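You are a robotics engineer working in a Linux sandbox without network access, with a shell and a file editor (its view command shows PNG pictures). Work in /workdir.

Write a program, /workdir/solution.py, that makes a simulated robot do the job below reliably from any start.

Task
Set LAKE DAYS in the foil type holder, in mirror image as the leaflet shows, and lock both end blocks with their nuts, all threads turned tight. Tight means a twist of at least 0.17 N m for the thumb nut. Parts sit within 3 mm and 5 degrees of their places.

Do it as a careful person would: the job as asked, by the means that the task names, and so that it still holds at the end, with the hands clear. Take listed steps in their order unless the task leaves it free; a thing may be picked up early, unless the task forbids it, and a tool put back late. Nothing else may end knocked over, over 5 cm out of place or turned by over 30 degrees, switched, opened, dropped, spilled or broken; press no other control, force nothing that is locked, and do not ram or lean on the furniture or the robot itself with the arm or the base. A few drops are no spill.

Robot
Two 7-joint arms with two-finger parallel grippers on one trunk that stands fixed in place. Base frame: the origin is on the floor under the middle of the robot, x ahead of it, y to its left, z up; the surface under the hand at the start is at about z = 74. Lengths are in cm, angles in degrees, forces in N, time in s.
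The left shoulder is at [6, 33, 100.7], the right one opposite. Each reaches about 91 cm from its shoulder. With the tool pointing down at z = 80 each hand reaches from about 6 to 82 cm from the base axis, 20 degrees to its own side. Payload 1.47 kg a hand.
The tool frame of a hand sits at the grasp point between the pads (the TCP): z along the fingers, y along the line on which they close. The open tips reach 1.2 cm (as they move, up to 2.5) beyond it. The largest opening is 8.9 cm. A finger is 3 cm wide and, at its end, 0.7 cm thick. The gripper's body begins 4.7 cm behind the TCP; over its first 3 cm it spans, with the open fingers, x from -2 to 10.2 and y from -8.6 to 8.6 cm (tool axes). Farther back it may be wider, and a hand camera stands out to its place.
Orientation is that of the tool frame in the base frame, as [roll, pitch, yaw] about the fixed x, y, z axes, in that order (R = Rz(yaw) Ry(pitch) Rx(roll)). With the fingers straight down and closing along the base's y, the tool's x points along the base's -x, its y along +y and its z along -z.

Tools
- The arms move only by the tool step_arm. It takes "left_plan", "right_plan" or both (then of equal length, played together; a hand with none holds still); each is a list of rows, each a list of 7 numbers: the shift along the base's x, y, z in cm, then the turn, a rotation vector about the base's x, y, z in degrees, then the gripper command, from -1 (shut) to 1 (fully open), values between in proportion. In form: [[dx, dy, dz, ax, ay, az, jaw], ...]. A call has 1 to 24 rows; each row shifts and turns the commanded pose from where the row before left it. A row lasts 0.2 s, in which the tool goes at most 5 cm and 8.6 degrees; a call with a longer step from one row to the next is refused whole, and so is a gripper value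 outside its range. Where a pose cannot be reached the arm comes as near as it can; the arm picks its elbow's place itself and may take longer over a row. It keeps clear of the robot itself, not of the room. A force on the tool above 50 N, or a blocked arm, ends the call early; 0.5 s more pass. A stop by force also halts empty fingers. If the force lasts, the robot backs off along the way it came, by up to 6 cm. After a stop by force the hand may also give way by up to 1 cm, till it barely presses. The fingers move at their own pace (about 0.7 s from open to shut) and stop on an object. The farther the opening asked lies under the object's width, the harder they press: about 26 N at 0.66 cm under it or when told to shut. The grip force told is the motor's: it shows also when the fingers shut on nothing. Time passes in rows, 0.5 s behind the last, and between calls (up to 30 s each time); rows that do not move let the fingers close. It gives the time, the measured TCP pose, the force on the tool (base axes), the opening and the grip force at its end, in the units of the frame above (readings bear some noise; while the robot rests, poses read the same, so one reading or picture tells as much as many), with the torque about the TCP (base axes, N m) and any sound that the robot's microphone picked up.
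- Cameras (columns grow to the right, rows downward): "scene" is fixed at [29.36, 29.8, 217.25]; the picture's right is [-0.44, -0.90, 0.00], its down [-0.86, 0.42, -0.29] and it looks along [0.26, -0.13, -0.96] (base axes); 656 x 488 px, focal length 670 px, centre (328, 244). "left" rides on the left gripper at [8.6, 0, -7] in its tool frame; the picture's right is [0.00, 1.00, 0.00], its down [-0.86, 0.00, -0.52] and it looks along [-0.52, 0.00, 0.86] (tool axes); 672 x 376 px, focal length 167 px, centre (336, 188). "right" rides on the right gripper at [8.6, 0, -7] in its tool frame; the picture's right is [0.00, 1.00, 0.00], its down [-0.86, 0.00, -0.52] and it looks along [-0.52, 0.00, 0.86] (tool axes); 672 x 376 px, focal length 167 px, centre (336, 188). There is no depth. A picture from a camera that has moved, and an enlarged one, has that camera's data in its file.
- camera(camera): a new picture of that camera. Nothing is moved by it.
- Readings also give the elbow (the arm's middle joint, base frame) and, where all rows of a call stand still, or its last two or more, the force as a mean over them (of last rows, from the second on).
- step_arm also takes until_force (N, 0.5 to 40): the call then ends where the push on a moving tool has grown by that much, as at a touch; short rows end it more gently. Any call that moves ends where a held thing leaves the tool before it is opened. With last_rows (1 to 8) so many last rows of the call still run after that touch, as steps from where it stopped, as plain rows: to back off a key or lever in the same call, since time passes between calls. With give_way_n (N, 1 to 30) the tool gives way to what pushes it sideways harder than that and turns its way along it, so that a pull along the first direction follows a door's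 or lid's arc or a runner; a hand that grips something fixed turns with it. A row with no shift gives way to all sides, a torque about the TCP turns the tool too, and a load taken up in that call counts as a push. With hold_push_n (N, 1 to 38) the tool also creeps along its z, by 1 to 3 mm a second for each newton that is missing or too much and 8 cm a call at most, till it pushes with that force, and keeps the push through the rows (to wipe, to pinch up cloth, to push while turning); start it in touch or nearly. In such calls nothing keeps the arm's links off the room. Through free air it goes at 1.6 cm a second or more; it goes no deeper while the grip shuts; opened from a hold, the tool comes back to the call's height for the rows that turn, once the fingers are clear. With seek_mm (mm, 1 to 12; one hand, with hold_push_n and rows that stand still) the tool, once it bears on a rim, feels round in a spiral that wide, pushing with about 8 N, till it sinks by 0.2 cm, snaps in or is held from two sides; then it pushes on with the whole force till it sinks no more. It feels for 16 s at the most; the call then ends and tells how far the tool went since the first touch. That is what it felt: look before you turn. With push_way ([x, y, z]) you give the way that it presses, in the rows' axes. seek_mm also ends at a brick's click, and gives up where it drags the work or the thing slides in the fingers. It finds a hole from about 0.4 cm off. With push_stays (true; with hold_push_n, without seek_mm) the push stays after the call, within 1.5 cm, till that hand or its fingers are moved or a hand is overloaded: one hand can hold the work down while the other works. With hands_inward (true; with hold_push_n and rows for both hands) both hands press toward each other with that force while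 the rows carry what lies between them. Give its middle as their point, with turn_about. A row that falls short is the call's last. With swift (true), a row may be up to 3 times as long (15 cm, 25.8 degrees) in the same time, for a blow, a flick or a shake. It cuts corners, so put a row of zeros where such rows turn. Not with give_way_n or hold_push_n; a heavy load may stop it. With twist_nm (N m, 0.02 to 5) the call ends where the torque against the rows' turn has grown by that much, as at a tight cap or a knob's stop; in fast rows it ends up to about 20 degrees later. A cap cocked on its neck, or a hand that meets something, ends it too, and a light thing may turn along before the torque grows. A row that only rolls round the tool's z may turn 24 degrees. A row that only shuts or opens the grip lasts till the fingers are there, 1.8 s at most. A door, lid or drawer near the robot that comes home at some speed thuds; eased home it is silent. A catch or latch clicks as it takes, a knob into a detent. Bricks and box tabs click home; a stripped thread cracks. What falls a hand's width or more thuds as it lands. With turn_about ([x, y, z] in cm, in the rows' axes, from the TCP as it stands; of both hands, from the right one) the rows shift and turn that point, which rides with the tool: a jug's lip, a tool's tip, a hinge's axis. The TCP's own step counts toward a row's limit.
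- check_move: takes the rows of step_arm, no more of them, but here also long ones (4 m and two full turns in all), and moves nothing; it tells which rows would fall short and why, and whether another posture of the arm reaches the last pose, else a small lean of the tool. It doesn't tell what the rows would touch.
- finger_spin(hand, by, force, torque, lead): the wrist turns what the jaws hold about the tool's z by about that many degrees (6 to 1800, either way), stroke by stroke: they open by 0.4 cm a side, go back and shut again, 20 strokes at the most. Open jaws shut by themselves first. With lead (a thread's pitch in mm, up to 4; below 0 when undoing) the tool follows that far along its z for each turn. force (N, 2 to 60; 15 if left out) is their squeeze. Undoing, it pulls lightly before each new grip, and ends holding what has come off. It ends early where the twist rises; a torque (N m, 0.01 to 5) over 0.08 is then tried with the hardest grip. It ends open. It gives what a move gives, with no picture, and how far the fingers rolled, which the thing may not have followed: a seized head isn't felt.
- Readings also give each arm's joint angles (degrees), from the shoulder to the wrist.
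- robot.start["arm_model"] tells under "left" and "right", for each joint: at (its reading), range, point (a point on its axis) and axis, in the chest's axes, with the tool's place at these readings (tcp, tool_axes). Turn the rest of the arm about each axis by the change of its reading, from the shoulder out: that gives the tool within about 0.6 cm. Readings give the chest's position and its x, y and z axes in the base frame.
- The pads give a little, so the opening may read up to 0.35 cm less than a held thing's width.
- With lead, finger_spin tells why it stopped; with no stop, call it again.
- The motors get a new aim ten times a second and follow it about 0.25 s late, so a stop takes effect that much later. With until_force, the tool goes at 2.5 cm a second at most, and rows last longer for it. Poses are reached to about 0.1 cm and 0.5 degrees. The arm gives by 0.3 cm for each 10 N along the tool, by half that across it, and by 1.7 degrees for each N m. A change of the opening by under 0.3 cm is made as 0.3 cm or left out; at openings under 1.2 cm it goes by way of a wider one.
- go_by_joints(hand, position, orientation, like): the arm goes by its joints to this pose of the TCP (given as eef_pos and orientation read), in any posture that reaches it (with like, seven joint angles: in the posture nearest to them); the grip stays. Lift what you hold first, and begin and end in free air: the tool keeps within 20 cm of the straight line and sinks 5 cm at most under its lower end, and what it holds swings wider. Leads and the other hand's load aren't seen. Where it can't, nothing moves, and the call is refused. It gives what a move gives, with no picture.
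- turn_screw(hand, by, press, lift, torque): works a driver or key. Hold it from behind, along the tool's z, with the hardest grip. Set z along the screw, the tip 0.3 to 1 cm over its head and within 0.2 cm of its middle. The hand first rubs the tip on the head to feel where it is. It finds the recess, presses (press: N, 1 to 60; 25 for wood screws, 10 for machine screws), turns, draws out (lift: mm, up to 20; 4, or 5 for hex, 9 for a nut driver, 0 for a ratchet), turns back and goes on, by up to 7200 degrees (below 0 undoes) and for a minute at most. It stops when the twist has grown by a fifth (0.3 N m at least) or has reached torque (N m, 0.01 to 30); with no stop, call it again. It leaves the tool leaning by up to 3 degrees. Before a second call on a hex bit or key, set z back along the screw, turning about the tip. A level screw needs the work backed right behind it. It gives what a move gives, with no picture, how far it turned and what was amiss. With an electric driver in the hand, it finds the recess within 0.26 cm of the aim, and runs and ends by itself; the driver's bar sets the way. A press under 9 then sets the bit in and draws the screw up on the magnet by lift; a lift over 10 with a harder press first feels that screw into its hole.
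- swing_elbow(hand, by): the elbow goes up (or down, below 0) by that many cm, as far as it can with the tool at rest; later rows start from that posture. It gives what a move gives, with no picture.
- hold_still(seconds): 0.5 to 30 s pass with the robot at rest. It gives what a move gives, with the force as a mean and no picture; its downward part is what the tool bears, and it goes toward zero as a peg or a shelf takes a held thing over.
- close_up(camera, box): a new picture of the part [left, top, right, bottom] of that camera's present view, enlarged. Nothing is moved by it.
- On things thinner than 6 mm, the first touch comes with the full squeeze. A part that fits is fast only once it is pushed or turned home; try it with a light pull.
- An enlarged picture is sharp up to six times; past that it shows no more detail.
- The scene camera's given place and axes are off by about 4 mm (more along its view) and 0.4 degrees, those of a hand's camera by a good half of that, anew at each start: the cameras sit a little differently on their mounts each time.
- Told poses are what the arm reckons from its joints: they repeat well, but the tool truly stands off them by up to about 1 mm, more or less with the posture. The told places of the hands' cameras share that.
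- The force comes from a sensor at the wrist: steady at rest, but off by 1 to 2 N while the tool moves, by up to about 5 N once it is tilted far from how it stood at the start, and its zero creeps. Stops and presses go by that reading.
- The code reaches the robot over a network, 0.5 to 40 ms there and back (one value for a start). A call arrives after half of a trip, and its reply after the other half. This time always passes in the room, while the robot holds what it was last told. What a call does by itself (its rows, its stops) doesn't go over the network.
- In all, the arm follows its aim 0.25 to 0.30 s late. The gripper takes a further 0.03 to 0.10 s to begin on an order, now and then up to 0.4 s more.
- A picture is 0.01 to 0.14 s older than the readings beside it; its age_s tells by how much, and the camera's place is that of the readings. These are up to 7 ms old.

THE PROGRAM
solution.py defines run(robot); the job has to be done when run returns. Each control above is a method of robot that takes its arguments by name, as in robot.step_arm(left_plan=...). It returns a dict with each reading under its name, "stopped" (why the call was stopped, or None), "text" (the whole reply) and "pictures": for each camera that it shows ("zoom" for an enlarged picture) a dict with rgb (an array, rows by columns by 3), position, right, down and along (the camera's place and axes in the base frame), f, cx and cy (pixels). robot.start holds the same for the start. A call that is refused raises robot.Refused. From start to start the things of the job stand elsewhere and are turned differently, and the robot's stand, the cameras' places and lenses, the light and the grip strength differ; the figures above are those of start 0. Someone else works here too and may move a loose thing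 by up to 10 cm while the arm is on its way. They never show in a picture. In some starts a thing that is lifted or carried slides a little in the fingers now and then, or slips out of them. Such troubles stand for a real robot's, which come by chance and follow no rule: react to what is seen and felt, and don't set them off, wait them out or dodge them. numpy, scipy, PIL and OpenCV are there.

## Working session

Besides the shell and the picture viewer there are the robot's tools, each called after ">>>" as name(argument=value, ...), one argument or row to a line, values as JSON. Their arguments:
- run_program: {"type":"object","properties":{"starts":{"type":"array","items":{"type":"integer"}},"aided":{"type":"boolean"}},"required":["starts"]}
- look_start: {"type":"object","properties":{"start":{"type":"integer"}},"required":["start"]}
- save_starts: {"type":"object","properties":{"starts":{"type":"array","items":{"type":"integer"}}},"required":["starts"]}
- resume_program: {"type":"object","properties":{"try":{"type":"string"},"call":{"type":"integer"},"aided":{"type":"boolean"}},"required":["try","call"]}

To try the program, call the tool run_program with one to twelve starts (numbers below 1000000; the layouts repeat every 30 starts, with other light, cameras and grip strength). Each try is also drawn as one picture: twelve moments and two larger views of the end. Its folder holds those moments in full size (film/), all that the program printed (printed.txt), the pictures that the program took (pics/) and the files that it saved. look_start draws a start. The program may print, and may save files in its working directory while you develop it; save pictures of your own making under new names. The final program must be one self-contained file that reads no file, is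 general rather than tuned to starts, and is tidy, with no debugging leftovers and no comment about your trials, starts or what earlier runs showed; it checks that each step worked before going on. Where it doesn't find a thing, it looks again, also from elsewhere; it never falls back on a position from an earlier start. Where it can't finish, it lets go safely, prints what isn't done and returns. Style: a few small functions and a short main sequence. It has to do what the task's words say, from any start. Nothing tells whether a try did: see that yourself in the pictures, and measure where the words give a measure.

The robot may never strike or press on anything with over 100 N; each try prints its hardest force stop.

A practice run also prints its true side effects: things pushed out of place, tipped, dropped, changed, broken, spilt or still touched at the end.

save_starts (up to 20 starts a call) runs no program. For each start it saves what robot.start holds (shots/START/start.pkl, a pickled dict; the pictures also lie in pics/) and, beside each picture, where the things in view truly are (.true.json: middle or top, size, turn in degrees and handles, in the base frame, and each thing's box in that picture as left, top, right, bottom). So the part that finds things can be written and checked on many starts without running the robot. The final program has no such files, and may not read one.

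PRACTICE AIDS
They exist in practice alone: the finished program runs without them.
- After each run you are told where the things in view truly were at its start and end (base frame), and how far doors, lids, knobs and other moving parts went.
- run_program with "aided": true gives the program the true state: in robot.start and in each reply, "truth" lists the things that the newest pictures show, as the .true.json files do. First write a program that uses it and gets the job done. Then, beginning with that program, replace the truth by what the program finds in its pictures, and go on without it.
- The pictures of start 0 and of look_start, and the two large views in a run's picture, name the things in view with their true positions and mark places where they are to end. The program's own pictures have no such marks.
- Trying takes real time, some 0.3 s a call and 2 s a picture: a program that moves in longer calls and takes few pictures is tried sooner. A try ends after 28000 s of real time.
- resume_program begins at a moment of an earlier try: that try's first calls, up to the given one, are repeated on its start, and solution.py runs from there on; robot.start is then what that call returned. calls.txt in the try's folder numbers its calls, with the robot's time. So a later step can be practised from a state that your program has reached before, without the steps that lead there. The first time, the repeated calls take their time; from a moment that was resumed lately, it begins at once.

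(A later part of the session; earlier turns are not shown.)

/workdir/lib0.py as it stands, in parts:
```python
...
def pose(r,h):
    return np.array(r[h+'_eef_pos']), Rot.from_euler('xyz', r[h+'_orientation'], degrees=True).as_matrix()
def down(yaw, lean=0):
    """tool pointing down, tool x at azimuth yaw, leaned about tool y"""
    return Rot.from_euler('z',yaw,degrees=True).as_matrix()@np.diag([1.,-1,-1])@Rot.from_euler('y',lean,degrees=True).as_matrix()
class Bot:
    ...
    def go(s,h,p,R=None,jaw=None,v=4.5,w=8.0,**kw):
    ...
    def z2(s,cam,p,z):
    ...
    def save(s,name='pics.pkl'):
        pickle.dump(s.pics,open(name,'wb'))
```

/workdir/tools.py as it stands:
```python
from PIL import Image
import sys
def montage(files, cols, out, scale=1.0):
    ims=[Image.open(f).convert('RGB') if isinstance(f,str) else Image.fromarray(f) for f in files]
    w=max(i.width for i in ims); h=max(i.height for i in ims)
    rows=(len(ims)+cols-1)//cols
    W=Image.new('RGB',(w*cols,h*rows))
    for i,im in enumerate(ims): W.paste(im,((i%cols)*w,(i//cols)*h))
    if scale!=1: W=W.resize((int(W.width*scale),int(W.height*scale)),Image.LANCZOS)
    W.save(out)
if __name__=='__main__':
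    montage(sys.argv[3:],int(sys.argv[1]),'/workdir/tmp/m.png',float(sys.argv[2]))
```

```bash
cd /workdir
cat > ba.py <<'EOF'
import pickle, numpy as np, cv2
from scipy.spatial.transform import Rotation as Rot
from scipy.optimize import least_squares
from tools import montage
np.set_printoptions(suppress=True,precision=3,linewidth=200)
P=pickle.load(open('runs/006_start1/pics.pkl','rb'))
def cam(p,m):
    A=np.array([p['right'],p['down'],p['along']]); 
    return Rot.from_rotvec(m[3:],degrees=True).as_matrix()@A, p['position']+A.T@m[:3]
def proj(p,m,X):
    A,C=cam(p,m); d=(X-C)@A.T
    return np.stack([p['cx']-.5+p['f']*d[...,0]/d[...,2],p['cy']-.5+p['f']*d[...,1]/d[...,2]],-1)
def outline(g):
    x,y,z,yaw,a,b=g[:6]
    t=np.linspace(-.98,.98,120); s=np.linspace(-.9,.9,30)
    X=np.vstack([np.c_[t*0+a,t*b],np.c_[t*0-a,t*b],np.c_[s*a,s*0+b],np.c_[s*a,s*0-b]])
    N=np.vstack([[[1,0]]*120,[[-1,0]]*120,[[0,1]]*30,[[0,-1]]*30]).astype(float)
    R=Rot.from_euler('z',yaw,degrees=True).as_matrix()
    return np.c_[X,X[:,0]*0]@R.T+[x,y,z], np.c_[N,N[:,0]*0]@R.T
def measure(p,m,g,r):
    X,N=outline(g); uv=proj(p,m,X); T=np.cross(N,[0,0,1]); t=proj(p,m,X+.01*T)-uv; t/=np.linalg.norm(t,axis=1)[:,None]
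    n=np.c_[t[:,1],-t[:,0]]; n*=np.sign(((proj(p,m,X+.01*N)-uv)*n).sum(1))[:,None]
    A,C=cam(p,m); rp=max(3,int(r*p['f']/18))
    o=np.arange(-rp,rp+.1,.5); S=(uv[:,None]+o[None,:,None]*n[:,None]).astype(np.float32)
    img=cv2.GaussianBlur(p['rgb'].astype(np.float32),(0,0),.8)
    V=cv2.remap(img,S[...,0],S[...,1],cv2.INTER_LINEAR)[...,0]
    G=-(V[:,2:]-V[:,:-2]); k=np.clip(G.argmax(1),1,G.shape[1]-2); i=np.arange(len(k))
    a,b,c=G[i,k-1],G[i,k],G[i,k+1]; d=o[k+1]+.5*np.clip(.5*(a-c)/(a-2*b+c-1e-9),-1,1)
    ok=(S[...,0].min(1)>1)&(S[...,0].max(1)<670)&(S[...,1].min(1)>1)&(S[...,1].max(1)<374)&(b>12)&((X-C)@A[2]>3)&(V.min(1)>0)
    return ok,uv+d[:,None]*n,n
if __name__=='__main__':
  g=np.array([65,3.5,76.8,0,3.5,14.15]); M={'right':np.zeros(6),'left':np.zeros(6)}
  idx=[i for i in range(60) if i%30>=5 and i%30 not in (16,17)]
  for r in (.8,.6,.4,.2,.12,.12):
    ms={i:measure(P[i],M[P[i]['hand']],g,r) for i in idx}
    def res(x,per=False):
        X,_=outline(x[:6]); out=[]
        for i in idx:
            ok,q,n=ms[i]; m=x[6:12] if P[i]['hand']=='right' else x[12:18]
            dist=(X-P[i]['position'])@P[i]['along']
            out.append((((proj(P[i],m,X)-q)*n).sum(1)*dist/P[i]['f'])[ok])
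        return out if per else np.concatenate(out)
    s=least_squares(res,np.r_[g,M['right'],M['left']],loss='cauchy',f_scale=r/3)
    g=s.x[:6]; M={'right':s.x[6:12],'left':s.x[12:]}
    print(r,g,M,np.median(abs(s.fun)))
  print([(i,len(e),round(float(np.median(abs(e))),3)) for i,e in zip(idx,res(s.x,True)) if len(e)])
  pickle.dump((g,M),open('tmp/ba.pkl','wb'))
EOF
python3 ba.py
```

```text
0.8 [65.019  3.538 97.841  0.082  3.404 14.067] {'right': array([  0.058,  11.176, -18.231,  -0.803,  -0.045,   0.173]), 'left': array([ -0.098,  10.849, -17.663,  -0.064,  -0.104,  -0.584])} 0.0043808998473181
0.6 [65.004  3.559 96.511  0.072  3.419 14.146] {'right': array([ -0.016,  10.722, -17.181,  -1.369,  -0.255,   0.188]), 'left': array([ -0.104,  10.529, -16.677,  -0.947,  -0.077,  -0.65 ])} 0.0062550472664694885
0.4 [65.007  3.547 96.529  0.06   3.421 14.14 ] {'right': array([ -0.004,  10.725, -17.196,  -1.35 ,  -0.212,   0.185]), 'left': array([ -0.115,  10.483, -16.673,  -0.814,  -0.096,  -0.647])} 0.006044270336748373
0.2 [65.026  3.538 96.791  0.051  3.435 14.125] {'right': array([  0.032,  10.764, -17.426,  -1.102,  -0.119,   0.134]), 'left': array([ -0.201,  10.497, -16.874,  -0.503,  -0.27 ,  -0.543])} 0.00441123570930131
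0.12 [65.055  3.528 96.694  0.1    3.473 14.147] {'right': array([  0.128,  10.527, -17.4  ,  -0.618,   0.092,   0.072]), 'left': array([ -0.271,  10.328, -16.843,  -0.185,  -0.417,  -0.439])} 0.0023816616862669705
0.12 [65.062  3.522 96.719  0.122  3.477 14.145] {'right': array([  0.163,  10.518, -17.428,  -0.561,   0.173,   0.067]), 'left': array([ -0.295,  10.3  , -16.86 ,  -0.085,  -0.458,  -0.396])} 0.0026467350894104308
[(5, 297, 0.003), (6, 114, 0.001), (7, 182, 0.002), (8, 30, 0.003), (9, 184, 0.001), (10, 93, 0.001), (11, 153, 0.001), (12, 84, 0.001), (13, 112, 0.002), (14, 90, 0.002), (15, 128, 0.004), (20, 77, 0.002), (21, 143, 0.006), (22, 75, 0.002), (23, 188, 0.004), (24, 91, 0.005), (25, 208, 0.005), (26, 74, 0.001), (27, 190, 0.003), (28, 17, 0.015), (29, 66, 0.01), (35, 299, 0.005), (36, 117, 0.001), (37, 177, 0.002), (38, 26, 0.005), (39, 179, 0.003), (40, 77, 0.002), (41, 144, 0.006), (42, 33, 0.001), (43, 72, 0.002), (44, 90, 0.001), (45, 125, 0.001), (48, 8, 0.001), (49, 8, 0.005), (50, 90, 0.002), (51, 149, 0.001), (52, 69, 0.002), (53, 182, 0.004), (54, 84, 0.001), (55, 207, 0.001), (56, 97, 0.004), (57, 189, 0.005), (58, 18, 0.017), (59, 66, 0.008)]
```

```bash
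cd /workdir; sed -i 's/return out if per else np.concatenate(out)/return out if per else np.concatenate(out+[np.full(300,(x[2]-76.8)*1.0)])/' ba.py; python3 ba.py | tail -3; cat > rect.py <<'EOF'
from ba import *
g,M=pickle.load(open('tmp/ba.pkl','rb'))
def rect(p,O,U,V,nu,nv,res):
    """image of plane O+u*U+v*V, u to the right, v down, with cm grid ticks"""
    u,v=np.meshgrid((np.arange(nu)+.5)*res,(np.arange(nv)+.5)*res)
    X=np.array(O)+u[...,None]*np.array(U)+v[...,None]*np.array(V)
    uv=proj(p,M[p['hand']],X).astype(np.float32)
    im=cv2.remap(p['rgb'],uv[...,0],uv[...,1],cv2.INTER_CUBIC)
    st=int(round(.5/res))
    im[::st,::4]=(0,255,0); im[::4,::st]=(0,255,0)
    return im
if __name__=='__main__':
    # rows: x from +2.5 to -2.5 of channel centre; cols: y from -8 to -14
    ims=[]
    for i,z in ((8,76.8),(12,76.8),(8,77.6),(12,77.6),(8,78.9),(12,78.9)):
        ims.append(rect(P[i],[g[0]+2.5,g[1]-8,z],[0,-1,0],[-1,0,0],650,500,.01))
    montage(ims,2,'tmp/m.png')
EOF
python3 rect.py
```

```text
0.12 [65.067  3.514 76.8   -0.051  3.46  14.119] {'right': array([ 0.067,  0.005, -0.291, -0.066, -0.021, -0.01 ]), 'left': array([-0.088, -0.015,  0.265, -0.094, -0.025, -0.558])} 0.014614072251081264
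0.12 [65.067  3.514 76.8   -0.05   3.46  14.119] {'right': array([ 0.067,  0.003, -0.292, -0.062, -0.02 , -0.012]), 'left': array([-0.088, -0.014,  0.265, -0.096, -0.024, -0.557])} 0.014470492056890449
[(5, 298, 0.014), (6, 114, 0.023), (7, 182, 0.021), (8, 29, 0.004), (9, 182, 0.003), (10, 92, 0.007), (11, 152, 0.015), (12, 84, 0.02), (13, 112, 0.011), (14, 87, 0.032), (15, 128, 0.019), (20, 79, 0.016), (21, 141, 0.009), (22, 74, 0.018), (23, 187, 0.013), (24, 91, 0.02), (25, 208, 0.016), (26, 102, 0.009), (27, 189, 0.023), (28, 38, 0.02), (29, 146, 0.019), (35, 299, 0.02), (36, 115, 0.009), (37, 178, 0.025), (38, 29, 0.018), (39, 177, 0.009), (40, 91, 0.012), (41, 150, 0.01), (42, 82, 0.028), (43, 110, 0.007), (44, 88, 0.023), (45, 125, 0.006), (50, 90, 0.024), (51, 147, 0.005), (52, 72, 0.023), (53, 182, 0.013), (54, 84, 0.026), (55, 206, 0.009), (56, 99, 0.032), (57, 187, 0.017), (58, 39, 0.042), (59, 141, 0.037)]
```

View /workdir/tmp/m.png

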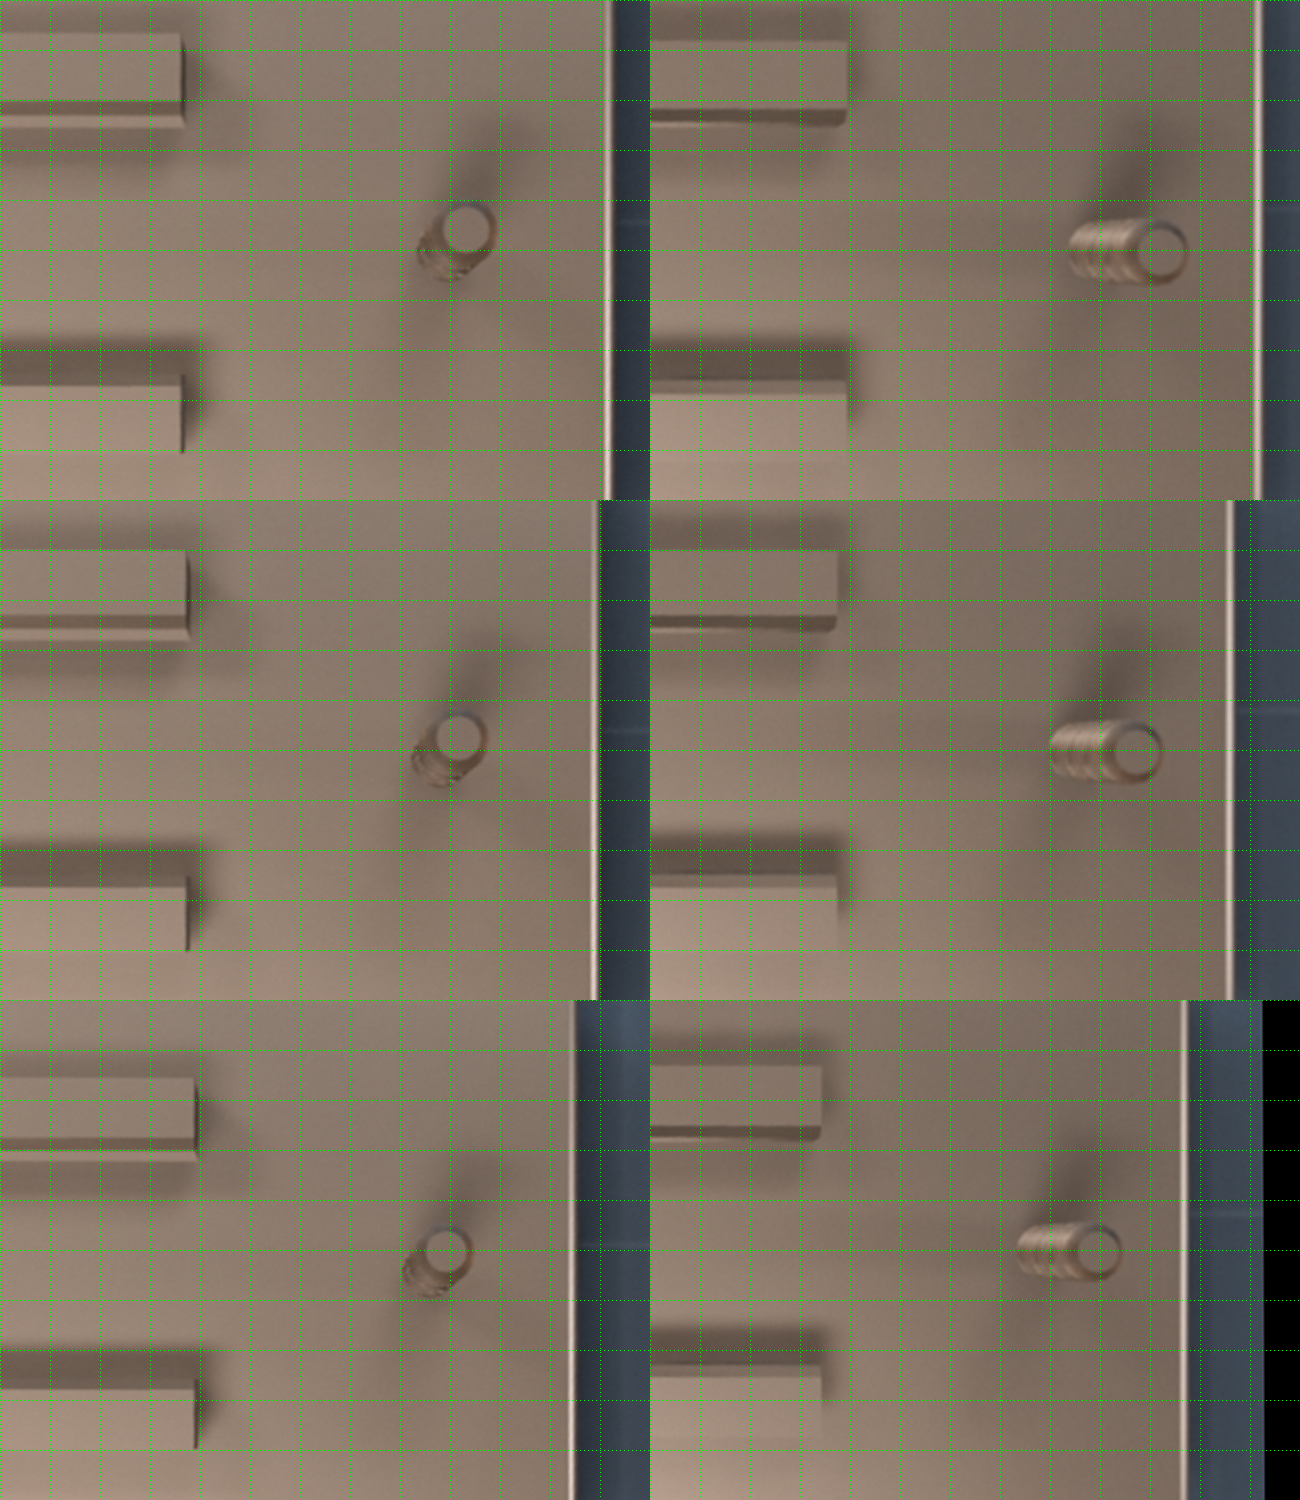

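```bash
cd /workdir; cat > t1.py <<'EOF'
from rect import *
Q=pickle.load(open('runs/005_start1/pics.pkl','rb'))
MOUNT_R=np.array([[0,1,0],[-0.8559,0,-0.5172],[-0.5172,0,0.8559]]); MOUNT_C=np.array([8.56,0,-7.09])
def tool(p):
    q=dict(p); q['right'],q['down'],q['along']=MOUNT_R; q['position']=MOUNT_C; return q
ims=[]
for i in (4,34,3,33):
    ims.append(rect(tool(P[i]),[1.5,-3.25,3],[0,1,0],[0,0,-1],650,500,.01))
for i in (0,30):
    ims.append(rect(tool(P[i]),[1.5,-6.5,3],[0,1,0],[0,0,-1],650,250,.02))
    ims[-1]=np.vstack([ims[-1],rect(tool(P[i+1]),[1.5,-6.5,3],[0,1,0],[0,0,-1],650,250,.02)])
ims=[(255*(im/255.)**.6).astype(np.uint8) for im in ims]
ims.append(rect(Q[23],[77.5+2.5,-28.4+3,77],[0,-1,0],[-1,0,0],650,500,.01))
ims.append(rect(Q[29],[58.4+2.5,5.2+3,76.5],[0,-1,0],[-1,0,0],650,500,.01))
montage(ims,2,'tmp/m.png')
EOF
python3 t1.py
```

```text
(no output)
```

View /workdir/tmp/m.png

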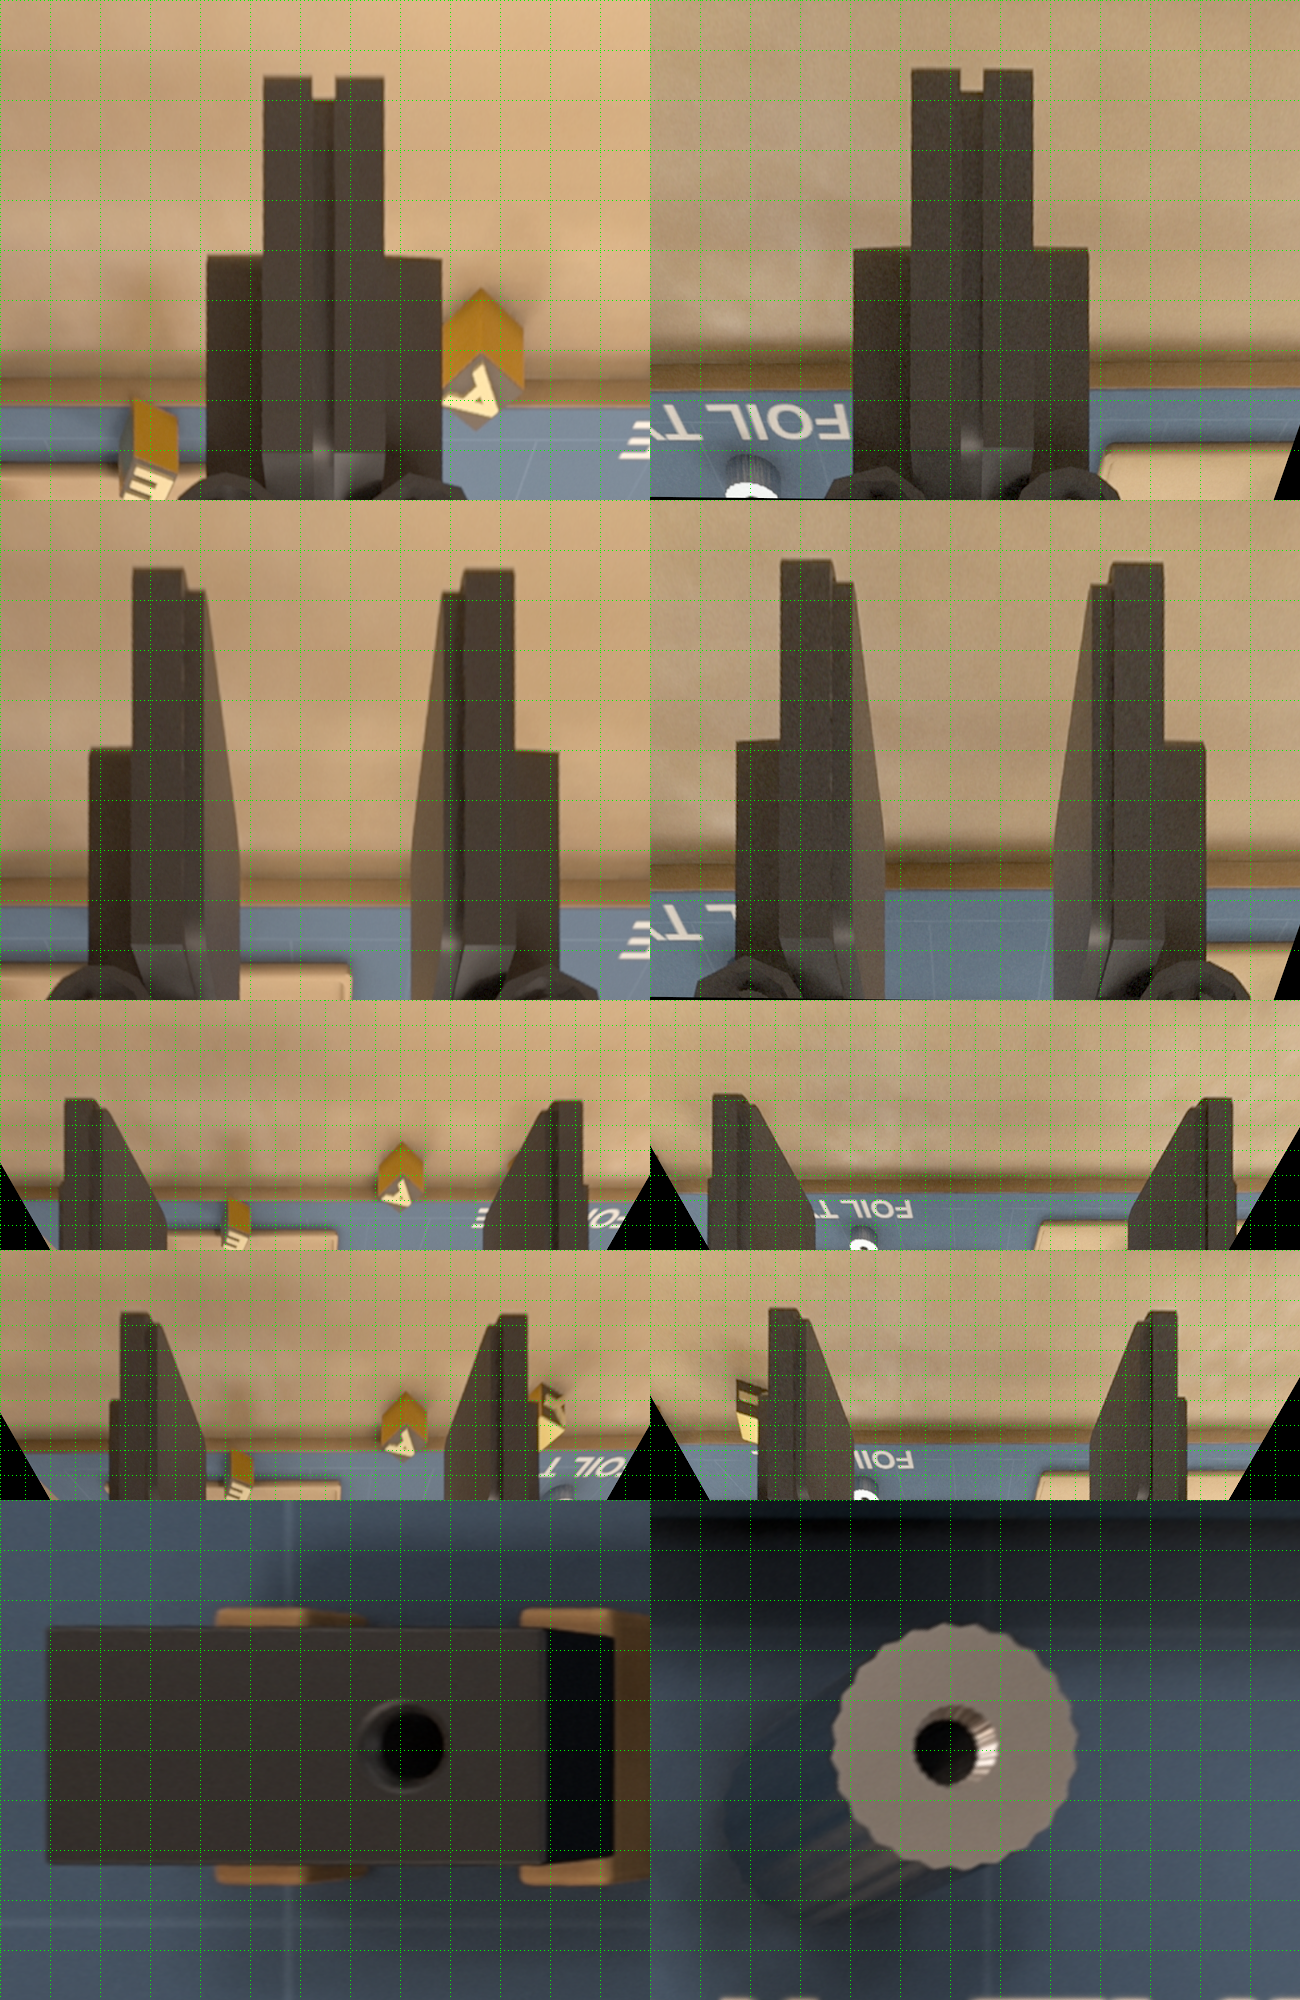

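```bash
cd /workdir
cat lib0.py > solution.py; cat >> solution.py <<'EOF'
def run(robot):
    b=Bot(robot); b.verbose=True
    h='right'
    def still(t=0.6): b.r=robot.hold_still(seconds=t)
    def show(r):
        b.r=r; print('   ',{k:v for k,v in r.items() if not k.startswith(('left','chest','pic','text'))})
    tip=lambda: pose(b.r,h)[0]+pose(b.r,h)[1]@np.array([0,0,2.])
    b.go('left',[35,45,105])
    S=np.array([65.05,3.51-12.47])
    b.go(h,[70,-29.2,86],down(-90+360-1),jaw=0) if 0 else None
    b.go(h,[70,-29.2,86],down(90),jaw=-0.1)
    b.go(h,[77.5,-29.2,82]); still(); b.z2(h,tip(),4)
    b.go(h,[77.5,-29.2,78.75],v=1); b.go(h,[77.5,-29.2,78.75],jaw=-1); still(); b.z2(h,tip(),4)
    b.go(h,[77,-29.2,83]); b.go(h,[S[0],S[1]+.25,83]); b.go(h,[S[0],S[1]+.25,82]); still(); b.z2(h,tip(),4)
    b.go(h,[S[0],S[1]+.25,79.3],v=.25,until_force=5); show(b.r); b.z2(h,tip(),4)
    b.go(h,pose(b.r,h)[0],jaw=-0.2); b.go(h,[S[0],S[1],85])
    b.go(h,[58.4,5.2,82],jaw=-0.1); b.go(h,[58.4,5.2,78.0],v=1); b.go(h,[58.4,5.2,78.0],jaw=-1); still(); b.z2(h,tip(),4)
    b.go(h,[58.4,5.2,83]); b.go(h,[*S,83]); b.go(h,[*S,82.1]); still(); b.z2(h,tip(),4)
    b.go(h,[*S,81],v=.1,until_force=3); show(b.r); b.z2(h,tip(),4)
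    for i in range(5):
        t=time.time()
        show(robot.finger_spin(hand=h,by=1800,lead=1.0,torque=0.25)); print(time.time()-t)
        b.z2(h,tip(),4)
        if 'twist' in b.r['text'] or 'tight' in b.r['text']: break
    b.jaw[h]=0; b.go(h,[*S,88]); still(); b.z2(h,[*S,78],5)
    b.save()
EOF
```

```text
(no output)
```

>>> run_program(
  starts=[1],
)

```text
start 1: the program ran to its end; ended at 63 s after 43 calls; force stops 0; side effects: none; picture: runs/007_start1/film.png
truly, at the start (base frame, cm): letter l type middle [70.4, 43.4, 76.4], turned -110.0 degrees; letter a type middle [52.2, -9.6, 75.2], turned -38.0 degrees; letter k type middle [75.9, 30.0, 76.4], turned 135.0 degrees; letter e type middle [55.0, -22.2, 76.4], turned 60.0 degrees; word space middle [80.7, -33.4, 76.2], turned -65.0 degrees; letter d type middle [82.6, 38.0, 76.4], turned -66.0 degrees; letter a type middle [55.0, 43.1, 76.4], turned 170.0 degrees; letter y type middle [51.5, -0.4, 75.2], turned 156.0 degrees; letter s type middle [65.2, -37.6, 76.4], turned 1.0 degrees; end block middle [77.5, -28.4, 76.5], turned -90.0 degrees; end block middle [77.5, 37.6, 76.5], turned -90.0 degrees; thumb nut middle [58.4, 5.2, 75.8], turned -10.0 degrees; thumb nut middle [59.9, 44.0, 75.8], turned -112.0 degrees; letter n type middle [60.8, 31.0, 76.8], turned -90.0 degrees; letter f type middle [67.2, 25.2, 76.8], turned -90.0 degrees; type holder middle [70.1, 3.5, 77.0], turned -90.0 degrees
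truly, at the end (base frame, cm): letter l type middle [70.4, 43.4, 76.4], turned -110.0 degrees; letter a type middle [52.2, -9.6, 75.2], turned -38.0 degrees; letter k type middle [75.9, 30.0, 76.4], turned 135.0 degrees; letter e type middle [55.0, -22.2, 76.4], turned 60.0 degrees; word space middle [80.7, -33.4, 76.2], turned -65.0 degrees; letter d type middle [82.6, 38.0, 76.4], turned -66.0 degrees; letter a type middle [55.0, 43.1, 76.4], turned 170.0 degrees; letter y type middle [51.5, -0.4, 75.2], turned 156.0 degrees; letter s type middle [65.2, -37.6, 76.4], turned 1.0 degrees; end block middle [65.0, -7.8, 77.3], turned -90.0 degrees; end block middle [77.5, 37.6, 76.5], turned -90.0 degrees; thumb nut middle [65.0, -8.9, 79.0], turned 166.0 degrees; thumb nut middle [59.9, 44.0, 75.8], turned -112.0 degrees; type holder middle [70.1, 3.5, 77.0], turned -90.0 degrees; blue job board middle [80.5, 3.5, 75.0], turned -90.0 degrees; letter r type middle [60.8, -29.8, 76.8], turned -90.0 degrees
 tool got"}
    {'stopped': 'the grip shut on nothing', 'clock': 53.1, 'right_eef_pos': [65.07, -8.84, 82.22], 'right_orientation': [-179.9, 0.1, -52.6], 'right_ft_force': [-0.4, 0.1, -0.1], 'right_mean force': [-0.36, 0.23, -0.06], 'right_torque': [0.0, -0.05, 0.0], 'right_finger_gap': 0.0, 'right_finger_force': 22.5, 'right_joint angles': [44.8, 46.1, -31.8, 80.9, 26.1, 60.4, 60.4], 'right_elbow': [25.09, -17.9, 117.81], 'fingers rolled': 180.0, 'strokes': 2}
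36.34430384635925
    {'stopped': 'the jaws are shut, and hold nothing', 'clock': 55.1, 'right_eef_pos': [65.07, -8.84, 82.21], 'right_orientation': [-179.9, 0.1, -52.6], 'right_ft_force': [-0.4, 0.1, -0.2], 'right_mean force': [-0.34, 0.06, -0.11], 'right_torque': [0.0, -0.06, 0.0], 'right_finger_gap': 0.0, 'right_finger_force': 22.6, 'right_joint angles': [44.8, 46.1, -31.8, 80.9, 26.1, 60.4, 60.4], 'right_elbow': [25.09, -17.9, 117.81], 'fingers rolled': 0.0, 'strokes': 0}
2.9400699138641357
    {'stopped': 'the jaws are shut, and hold nothing', 'clock': 57.2, 'right_eef_pos': [65.07, -8.84, 82.21], 'right_orientation': [-179.9, 0.1, -52.6], 'right_ft_force': [-0.3, 0.1, -0.2], 'right_mean force': [-0.34, 0.05, -0.1], 'right_torque': [-0.01, -0.06, -0.01], 'right_finger_gap': 0.0, 'right_finger_force': 22.8, 'right_joint angles': [44.8, 46.1, -31.8, 80.9, 26.1, 60.4, 60.4], 'right_elbow': [25.09, -17.9, 117.81], 'fingers rolled': 0.0, 'strokes': 0}
2.670825242996216
    {'stopped': 'the jaws are shut, and hold nothing', 'clock': 59.3, 'right_eef_pos': [65.07, -8.84, 82.21], 'right_orientation': [-179.9, 0.1, -52.6], 'right_ft_force': [-0.3, 0.0, -0.1], 'right_mean force': [-0.35, 0.06, -0.1], 'right_torque': [0.0, -0.05, -0.01], 'right_finger_gap': 0.0, 'right_finger_force': 22.4, 'right_joint angles': [44.8, 46.1, -31.8, 80.9, 26.1, 60.4, 60.4], 'right_elbow': [25.09, -17.9, 117.81], 'fingers rolled': 0.0, 'strokes': 0}
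2.5981252193450928
    {'stopped': 'the jaws are shut, and hold nothing', 'clock': 61.4, 'right_eef_pos': [65.07, -8.84, 82.21], 'right_orientation': [-179.9, 0.1, -52.6], 'right_ft_force': [-0.3, 0.0, 0.0], 'right_mean force': [-0.37, 0.06, -0.09], 'right_torque': [0.0, -0.06, 0.0], 'right_finger_gap': 0.0, 'right_finger_force': 22.9, 'right_joint angles': [44.8, 46.1, -31.8, 80.9, 26.1, 60.4, 60.4], 'right_elbow': [25.09, -17.9, 117.81], 'fingers rolled': 0.0, 'strokes': 0}
2.879505157470703
r t 62.3 [65.03, -9.05, 87.97] [-180.0, 0.1, -52.5] F [-0.4, -0.2, -0.4] gap 4.44 None
```

```bash
cd /workdir; head -n 22 runs/007_start1/printed.txt | cut -c1-230; cat runs/007_start1/calls.txt | tr '\n' ';' | tail -c 500;  python3 - <<'EOF'
import pickle, numpy as np
from tools import montage
P=pickle.load(open('runs/007_start1/pics.pkl','rb'))
montage([P[i]['rgb'] for i in (1,2,3,4,5,6,7,-1)],2,'tmp/m.png')
EOF
```

```text
l t 1.4 [34.98, 44.88, 104.94] [-179.8, 0.2, -179.8] F [0.0, -0.4, -0.4] gap 8.88 None
r t 5.1 [69.91, -29.19, 86.1] [179.9, 0.1, 90.0] F [-0.3, 0.1, -0.4] gap 4.0 None
r t 6.2 [77.48, -29.14, 81.93] [-180.0, 0.1, 90.0] F [-0.3, -0.1, -0.5] gap 4.0 None
r t 9.5 [77.49, -29.31, 78.67] [179.9, 0.1, 90.0] F [-0.2, 0.3, -0.4] gap 4.0 None
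r t 10.8 [77.5, -29.17, 78.72] [179.9, 0.1, 90.0] F [-0.3, 0.3, -0.1] gap 2.4 None
r t 12.7 [76.87, -29.2, 82.66] [-179.8, 0.1, 90.0] F [-0.4, 0.2, -2.8] gap 2.4 None
r t 14.6 [65.15, -8.74, 83.36] [179.9, 0.1, 90.0] F [-0.1, 0.2, -1.0] gap 2.4 None
r t 15.4 [65.13, -8.73, 82.08] [179.9, 0.1, 90.0] F [-0.2, 0.2, -1.2] gap 2.4 None
r t 19.9 [65.02, -8.73, 79.46] [179.9, 0.1, 90.0] F [-0.1, 0.7, 0.8] gap 2.4 stopped in row 11 (right hand): the force on the tool changed by as much as was asked; the commanded pose now lies on the row's line, as far along as the
    {'stopped': "stopped in row 11 (right hand): the force on the tool changed by as much as was asked; the commanded pose now lies on the row's line, as far along as the tool got", 'clock': 19.9, 'right_eef_pos': [65.02, -8.73, 7
r t 20.9 [65.02, -8.73, 79.45] [179.9, 0.2, 90.0] F [-0.2, 0.6, 0.2] gap 3.55 None
r t 22.6 [65.0, -8.96, 84.94] [179.9, 0.1, 90.0] F [-0.4, 0.2, -0.3] gap 3.55 None
r t 23.9 [58.44, 5.18, 82.12] [179.8, 0.3, 89.9] F [-0.1, -0.1, 0.0] gap 3.96 None
r t 25.6 [58.5, 5.26, 78.39] [179.3, 0.0, 89.9] F [-2.1, -1.7, 6.4] gap 3.96 None
r t 26.8 [58.77, 5.25, 78.35] [179.2, -0.4, 89.7] F [2.1, -1.0, 9.3] gap 2.28 None
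r t 29.1 [57.91, 5.12, 82.15] [180.0, 0.0, 89.9] F [-0.4, 0.1, -0.5] gap 2.28 None
r t 30.5 [65.01, -8.96, 83.04] [180.0, 0.0, 89.9] F [-0.4, -0.2, -0.7] gap 2.28 None
r t 31.3 [65.14, -8.96, 82.1] [180.0, -0.1, 89.9] F [0.0, 0.1, -0.2] gap 2.28 None
r t 33.8 [65.06, -8.87, 81.91] [-179.9, -0.1, 89.9] F [-1.6, 0.5, 0.0] gap 2.28 stopped in row 4 (right hand): the force on the tool changed by as much as was asked; the commanded pose now lies on the row's line, as far along as t
    {'stopped': "stopped in row 4 (right hand): the force on the tool changed by as much as was asked; the commanded pose now lies on the row's line, as far along as the tool got", 'clock': 33.8, 'right_eef_pos': [65.06, -8.87, 81
    {'stopped': 'the grip shut on nothing', 'clock': 53.1, 'right_eef_pos': [65.07, -8.84, 82.22], 'right_orientation': [-179.9, 0.1, -52.6], 'right_ft_force': [-0.4, 0.1, -0.1], 'right_mean force': [-0.36, 0.23, -0.06], 'right_to
36.34430384635925
arm;19 23.9 s step_arm;20 25.6 s step_arm;21 26.8 s step_arm;22 27.9 s hold_still;23 27.9 s close_up;24 29.1 s step_arm;25 30.5 s step_arm;26 31.3 s step_arm;27 32.4 s hold_still;28 32.4 s close_up;29 33.8 s step_arm;30 33.8 s close_up;31 53.1 s finger_spin;32 53.1 s close_up;33 55.1 s finger_spin;34 55.2 s close_up;35 57.2 s finger_spin;36 57.2 s close_up;37 59.3 s finger_spin;38 59.3 s close_up;39 61.4 s finger_spin;40 61.4 s close_up;41 62.3 s step_arm;42 63.5 s hold_still;43 63.5 s close_up;
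```

View /workdir/tmp/m.png

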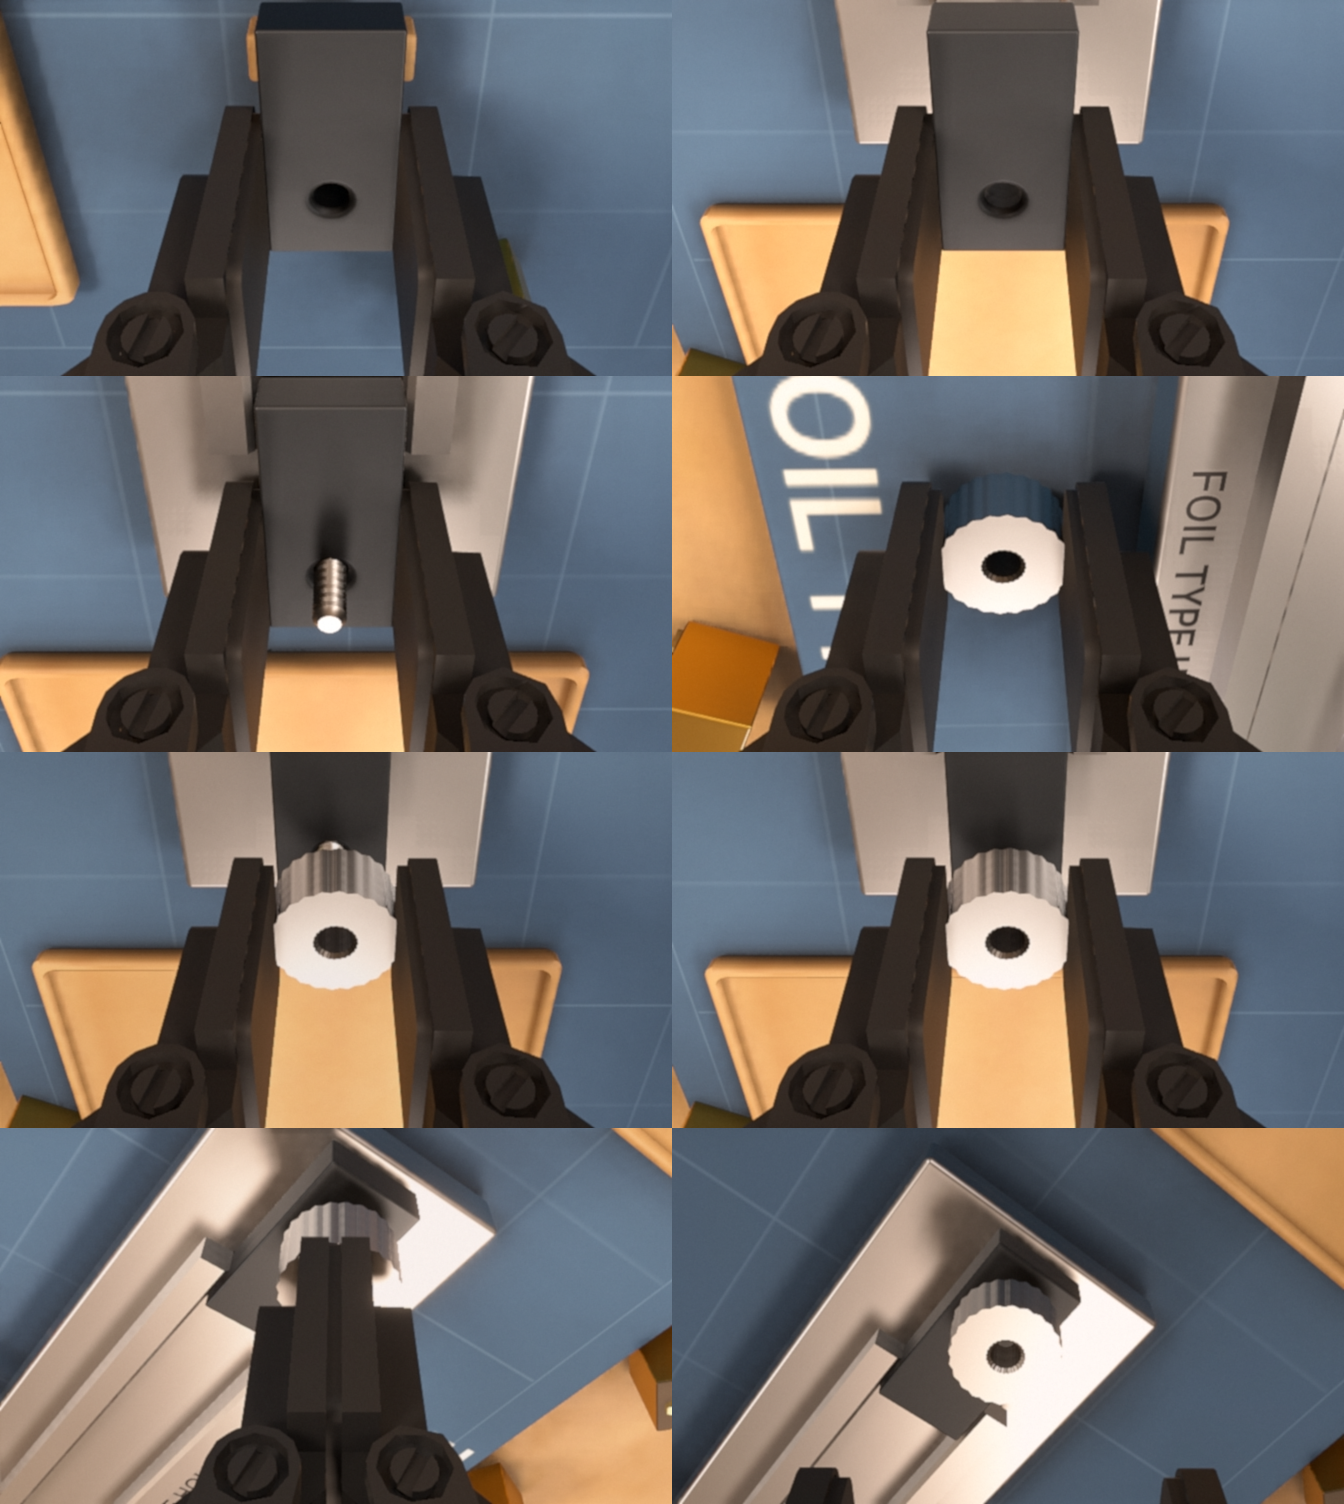

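```bash
cd /workdir; cat lib0.py > solution.py; cat >> solution.py <<'EOF'
def run(robot):
    b=Bot(robot); b.verbose=True; b.r=robot.hold_still(seconds=0.5)
    h='right'; b.jaw[h]=-0.2
    def show(r):
        b.r=r; print('   ',{k:v for k,v in r.items() if k in ('stopped','clock','right_eef_pos','right_mean force','right_torque','right_finger_gap') or not k.startswith(('left','right','chest','pic','text','truth'))})
    def nut():
        r=robot.camera(camera='right'); print([t for t in r['truth'] if 'nut' in t['name'] and abs(t['centre'][0]-65)<1])
    tip=lambda: pose(b.r,h)[0]+pose(b.r,h)[1]@np.array([0,0,2.])
    S=np.array([65.03,3.51-12.47])
    b.go(h,[*S,84],down(60)); b.go(h,[*S,81.2],v=1); nut()
    for i in range(6):
        t=time.time()
        show(robot.finger_spin(hand=h,by=720,lead=1.0,torque=0.25)); print(time.time()-t); nut()
        if b.r['stopped']: print(b.r['text'].split('\n')[-4:]); break
    b.z2(h,tip(),4)
    b.jaw[h]=0; b.go(h,[*S,88]); b.z2(h,[*S,78],5)
    b.save()
EOF
```

```text
(no output)
```

>>> resume_program(
  try="007_start1",
  call=43,
  aided=true,
)

```text
start 1: the program ran to its end; ended at 215 s after 15 calls; force stops 0; side effects: none; picture: runs/008_start1/film.png
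truly, at the start (base frame, cm): letter l type middle [70.4, 43.4, 76.4], turned -110.0 degrees; letter a type middle [52.2, -9.6, 75.2], turned -38.0 degrees; letter k type middle [75.9, 30.0, 76.4], turned 135.0 degrees; letter e type middle [55.0, -22.2, 76.4], turned 60.0 degrees; word space middle [80.7, -33.4, 76.2], turned -65.0 degrees; letter d type middle [82.6, 38.0, 76.4], turned -66.0 degrees; letter a type middle [55.0, 43.1, 76.4], turned 170.0 degrees; letter y type middle [51.5, -0.4, 75.2], turned 156.0 degrees; letter s type middle [65.2, -37.6, 76.4], turned 1.0 degrees; end block middle [77.5, -28.4, 76.5], turned -90.0 degrees; end block middle [77.5, 37.6, 76.5], turned -90.0 degrees; thumb nut middle [58.4, 5.2, 75.8], turned -10.0 degrees; thumb nut middle [59.9, 44.0, 75.8], turned -112.0 degrees; letter n type middle [60.8, 31.0, 76.8], turned -90.0 degrees; letter f type middle [67.2, 25.2, 76.8], turned -90.0 degrees; type holder middle [70.1, 3.5, 77.0], turned -90.0 degrees
truly, at the end (base frame, cm): letter l type middle [70.4, 43.4, 76.4], turned -110.0 degrees; letter a type middle [52.2, -9.6, 75.2], turned -38.0 degrees; letter k type middle [75.9, 30.0, 76.4], turned 135.0 degrees; letter e type middle [55.0, -22.2, 76.4], turned 60.0 degrees; word space middle [80.7, -33.4, 76.2], turned -65.0 degrees; letter d type middle [82.6, 38.0, 76.4], turned -66.0 degrees; letter a type middle [55.0, 43.1, 76.4], turned 170.0 degrees; letter y type middle [51.5, -0.4, 75.2], turned 156.0 degrees; letter s type middle [65.2, -37.6, 76.4], turned 1.0 degrees; end block middle [65.0, -7.8, 77.3], turned -90.0 degrees; end block middle [77.5, 37.6, 76.5], turned -90.0 degrees; thumb nut middle [65.0, -8.9, 78.4], turned 160.0 degrees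; thumb nut middle [59.9, 44.0, 75.8], turned -112.0 degrees; type holder middle [70.1, 3.5, 77.0], turned -90.0 degrees; blue job board middle [80.5, 3.5, 75.0], turned -90.0 degrees; letter r type middle [60.8, -29.8, 76.8], turned -90.0 degrees
r t 68.2 [65.05, -8.88, 84.08] [180.0, 0.2, 60.1] F [0.0, -0.1, -0.3] gap 3.55 None
r t 69.4 [65.01, -8.96, 81.2] [180.0, 0.2, 60.0] F [-0.2, 0.4, 0.3] gap 3.55 None
[{'name': 'thumb nut', 'centre': [65.0, -8.9, 79.0], 'size': [2.4, 2.3, 1.3], 'yaw': 166.0, 'tilt': 0, 'foot_top_z': [78.4, 79.7]}]
    {'stopped': None, 'clock': 109.6, 'right_eef_pos': [65.03, -8.85, 81.01], 'right_mean force': [-0.37, 0.32, -0.02], 'right_torque': [-0.03, -0.07, 0.01], 'right_finger_gap': 3.52, 'fingers rolled': 720.0, 'strokes': 5}
97.80787014961243
[{'name': 'thumb nut', 'centre': [65.0, -8.9, 78.8], 'size': [2.4, 2.3, 1.3], 'yaw': 167.0, 'tilt': 0, 'foot_top_z': [78.2, 79.5]}]
    {'stopped': None, 'clock': 156.2, 'right_eef_pos': [64.98, -8.87, 80.78], 'right_mean force': [-0.16, 0.29, -0.14], 'right_torque': [-0.04, -0.02, 0.02], 'right_finger_gap': 3.52, 'fingers rolled': 720.0, 'strokes': 5}
88.04616451263428
[{'name': 'thumb nut', 'centre': [65.0, -8.9, 78.6], 'size': [2.4, 2.3, 1.3], 'yaw': 167.0, 'tilt': 0, 'foot_top_z': [78.0, 79.3]}]
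    {'stopped': None, 'clock': 203.0, 'right_eef_pos': [65.0, -8.9, 80.63], 'right_mean force': [-0.41, -0.15, -0.45], 'right_torque': [0.03, -0.07, 0.0], 'right_finger_gap': 3.52, 'fingers rolled': 720.0, 'strokes': 5}
109.5570936203003
[{'name': 'thumb nut', 'centre': [65.0, -8.9, 78.4], 'size': [2.4, 2.3, 1.3], 'yaw': 168.0, 'tilt': 0, 'foot_top_z': [77.8, 79.1]}]
    {'stopped': 'the twist at the wrist rose to the torque asked for', 'clock': 214.1, 'right_eef_pos': [65.0, -8.9, 80.62], 'right_mean force': [-0.13, 0.19, 0.22], 'right_torque': [-0.02, -0.04, 0.0], 'right_finger_gap': 3.52, 'fingers rolled': 1.0, 'strokes': 2}
26.775240659713745
[{'name': 'thumb nut', 'centre': [65.0, -8.9, 78.4], 'size': [2.4, 2.3, 1.3], 'yaw': 160.0, 'tilt': 0, 'foot_top_z': [77.8, 79.1]}]
['chest axes: [[1.0, 0.0, 0.0], [0.0, 1.0, 0.0], [0.0, 0.0, 1.0]]', 'fingers rolled: 1.0', 'strokes: 2', 'stopped: the twist at the wrist rose to the torque asked for']
r t 215.1 [64.93, -8.95, 87.97] [-179.8, -0.1, -127.7] F [-0.7, 0.3, -0.3] gap 4.39 None
```

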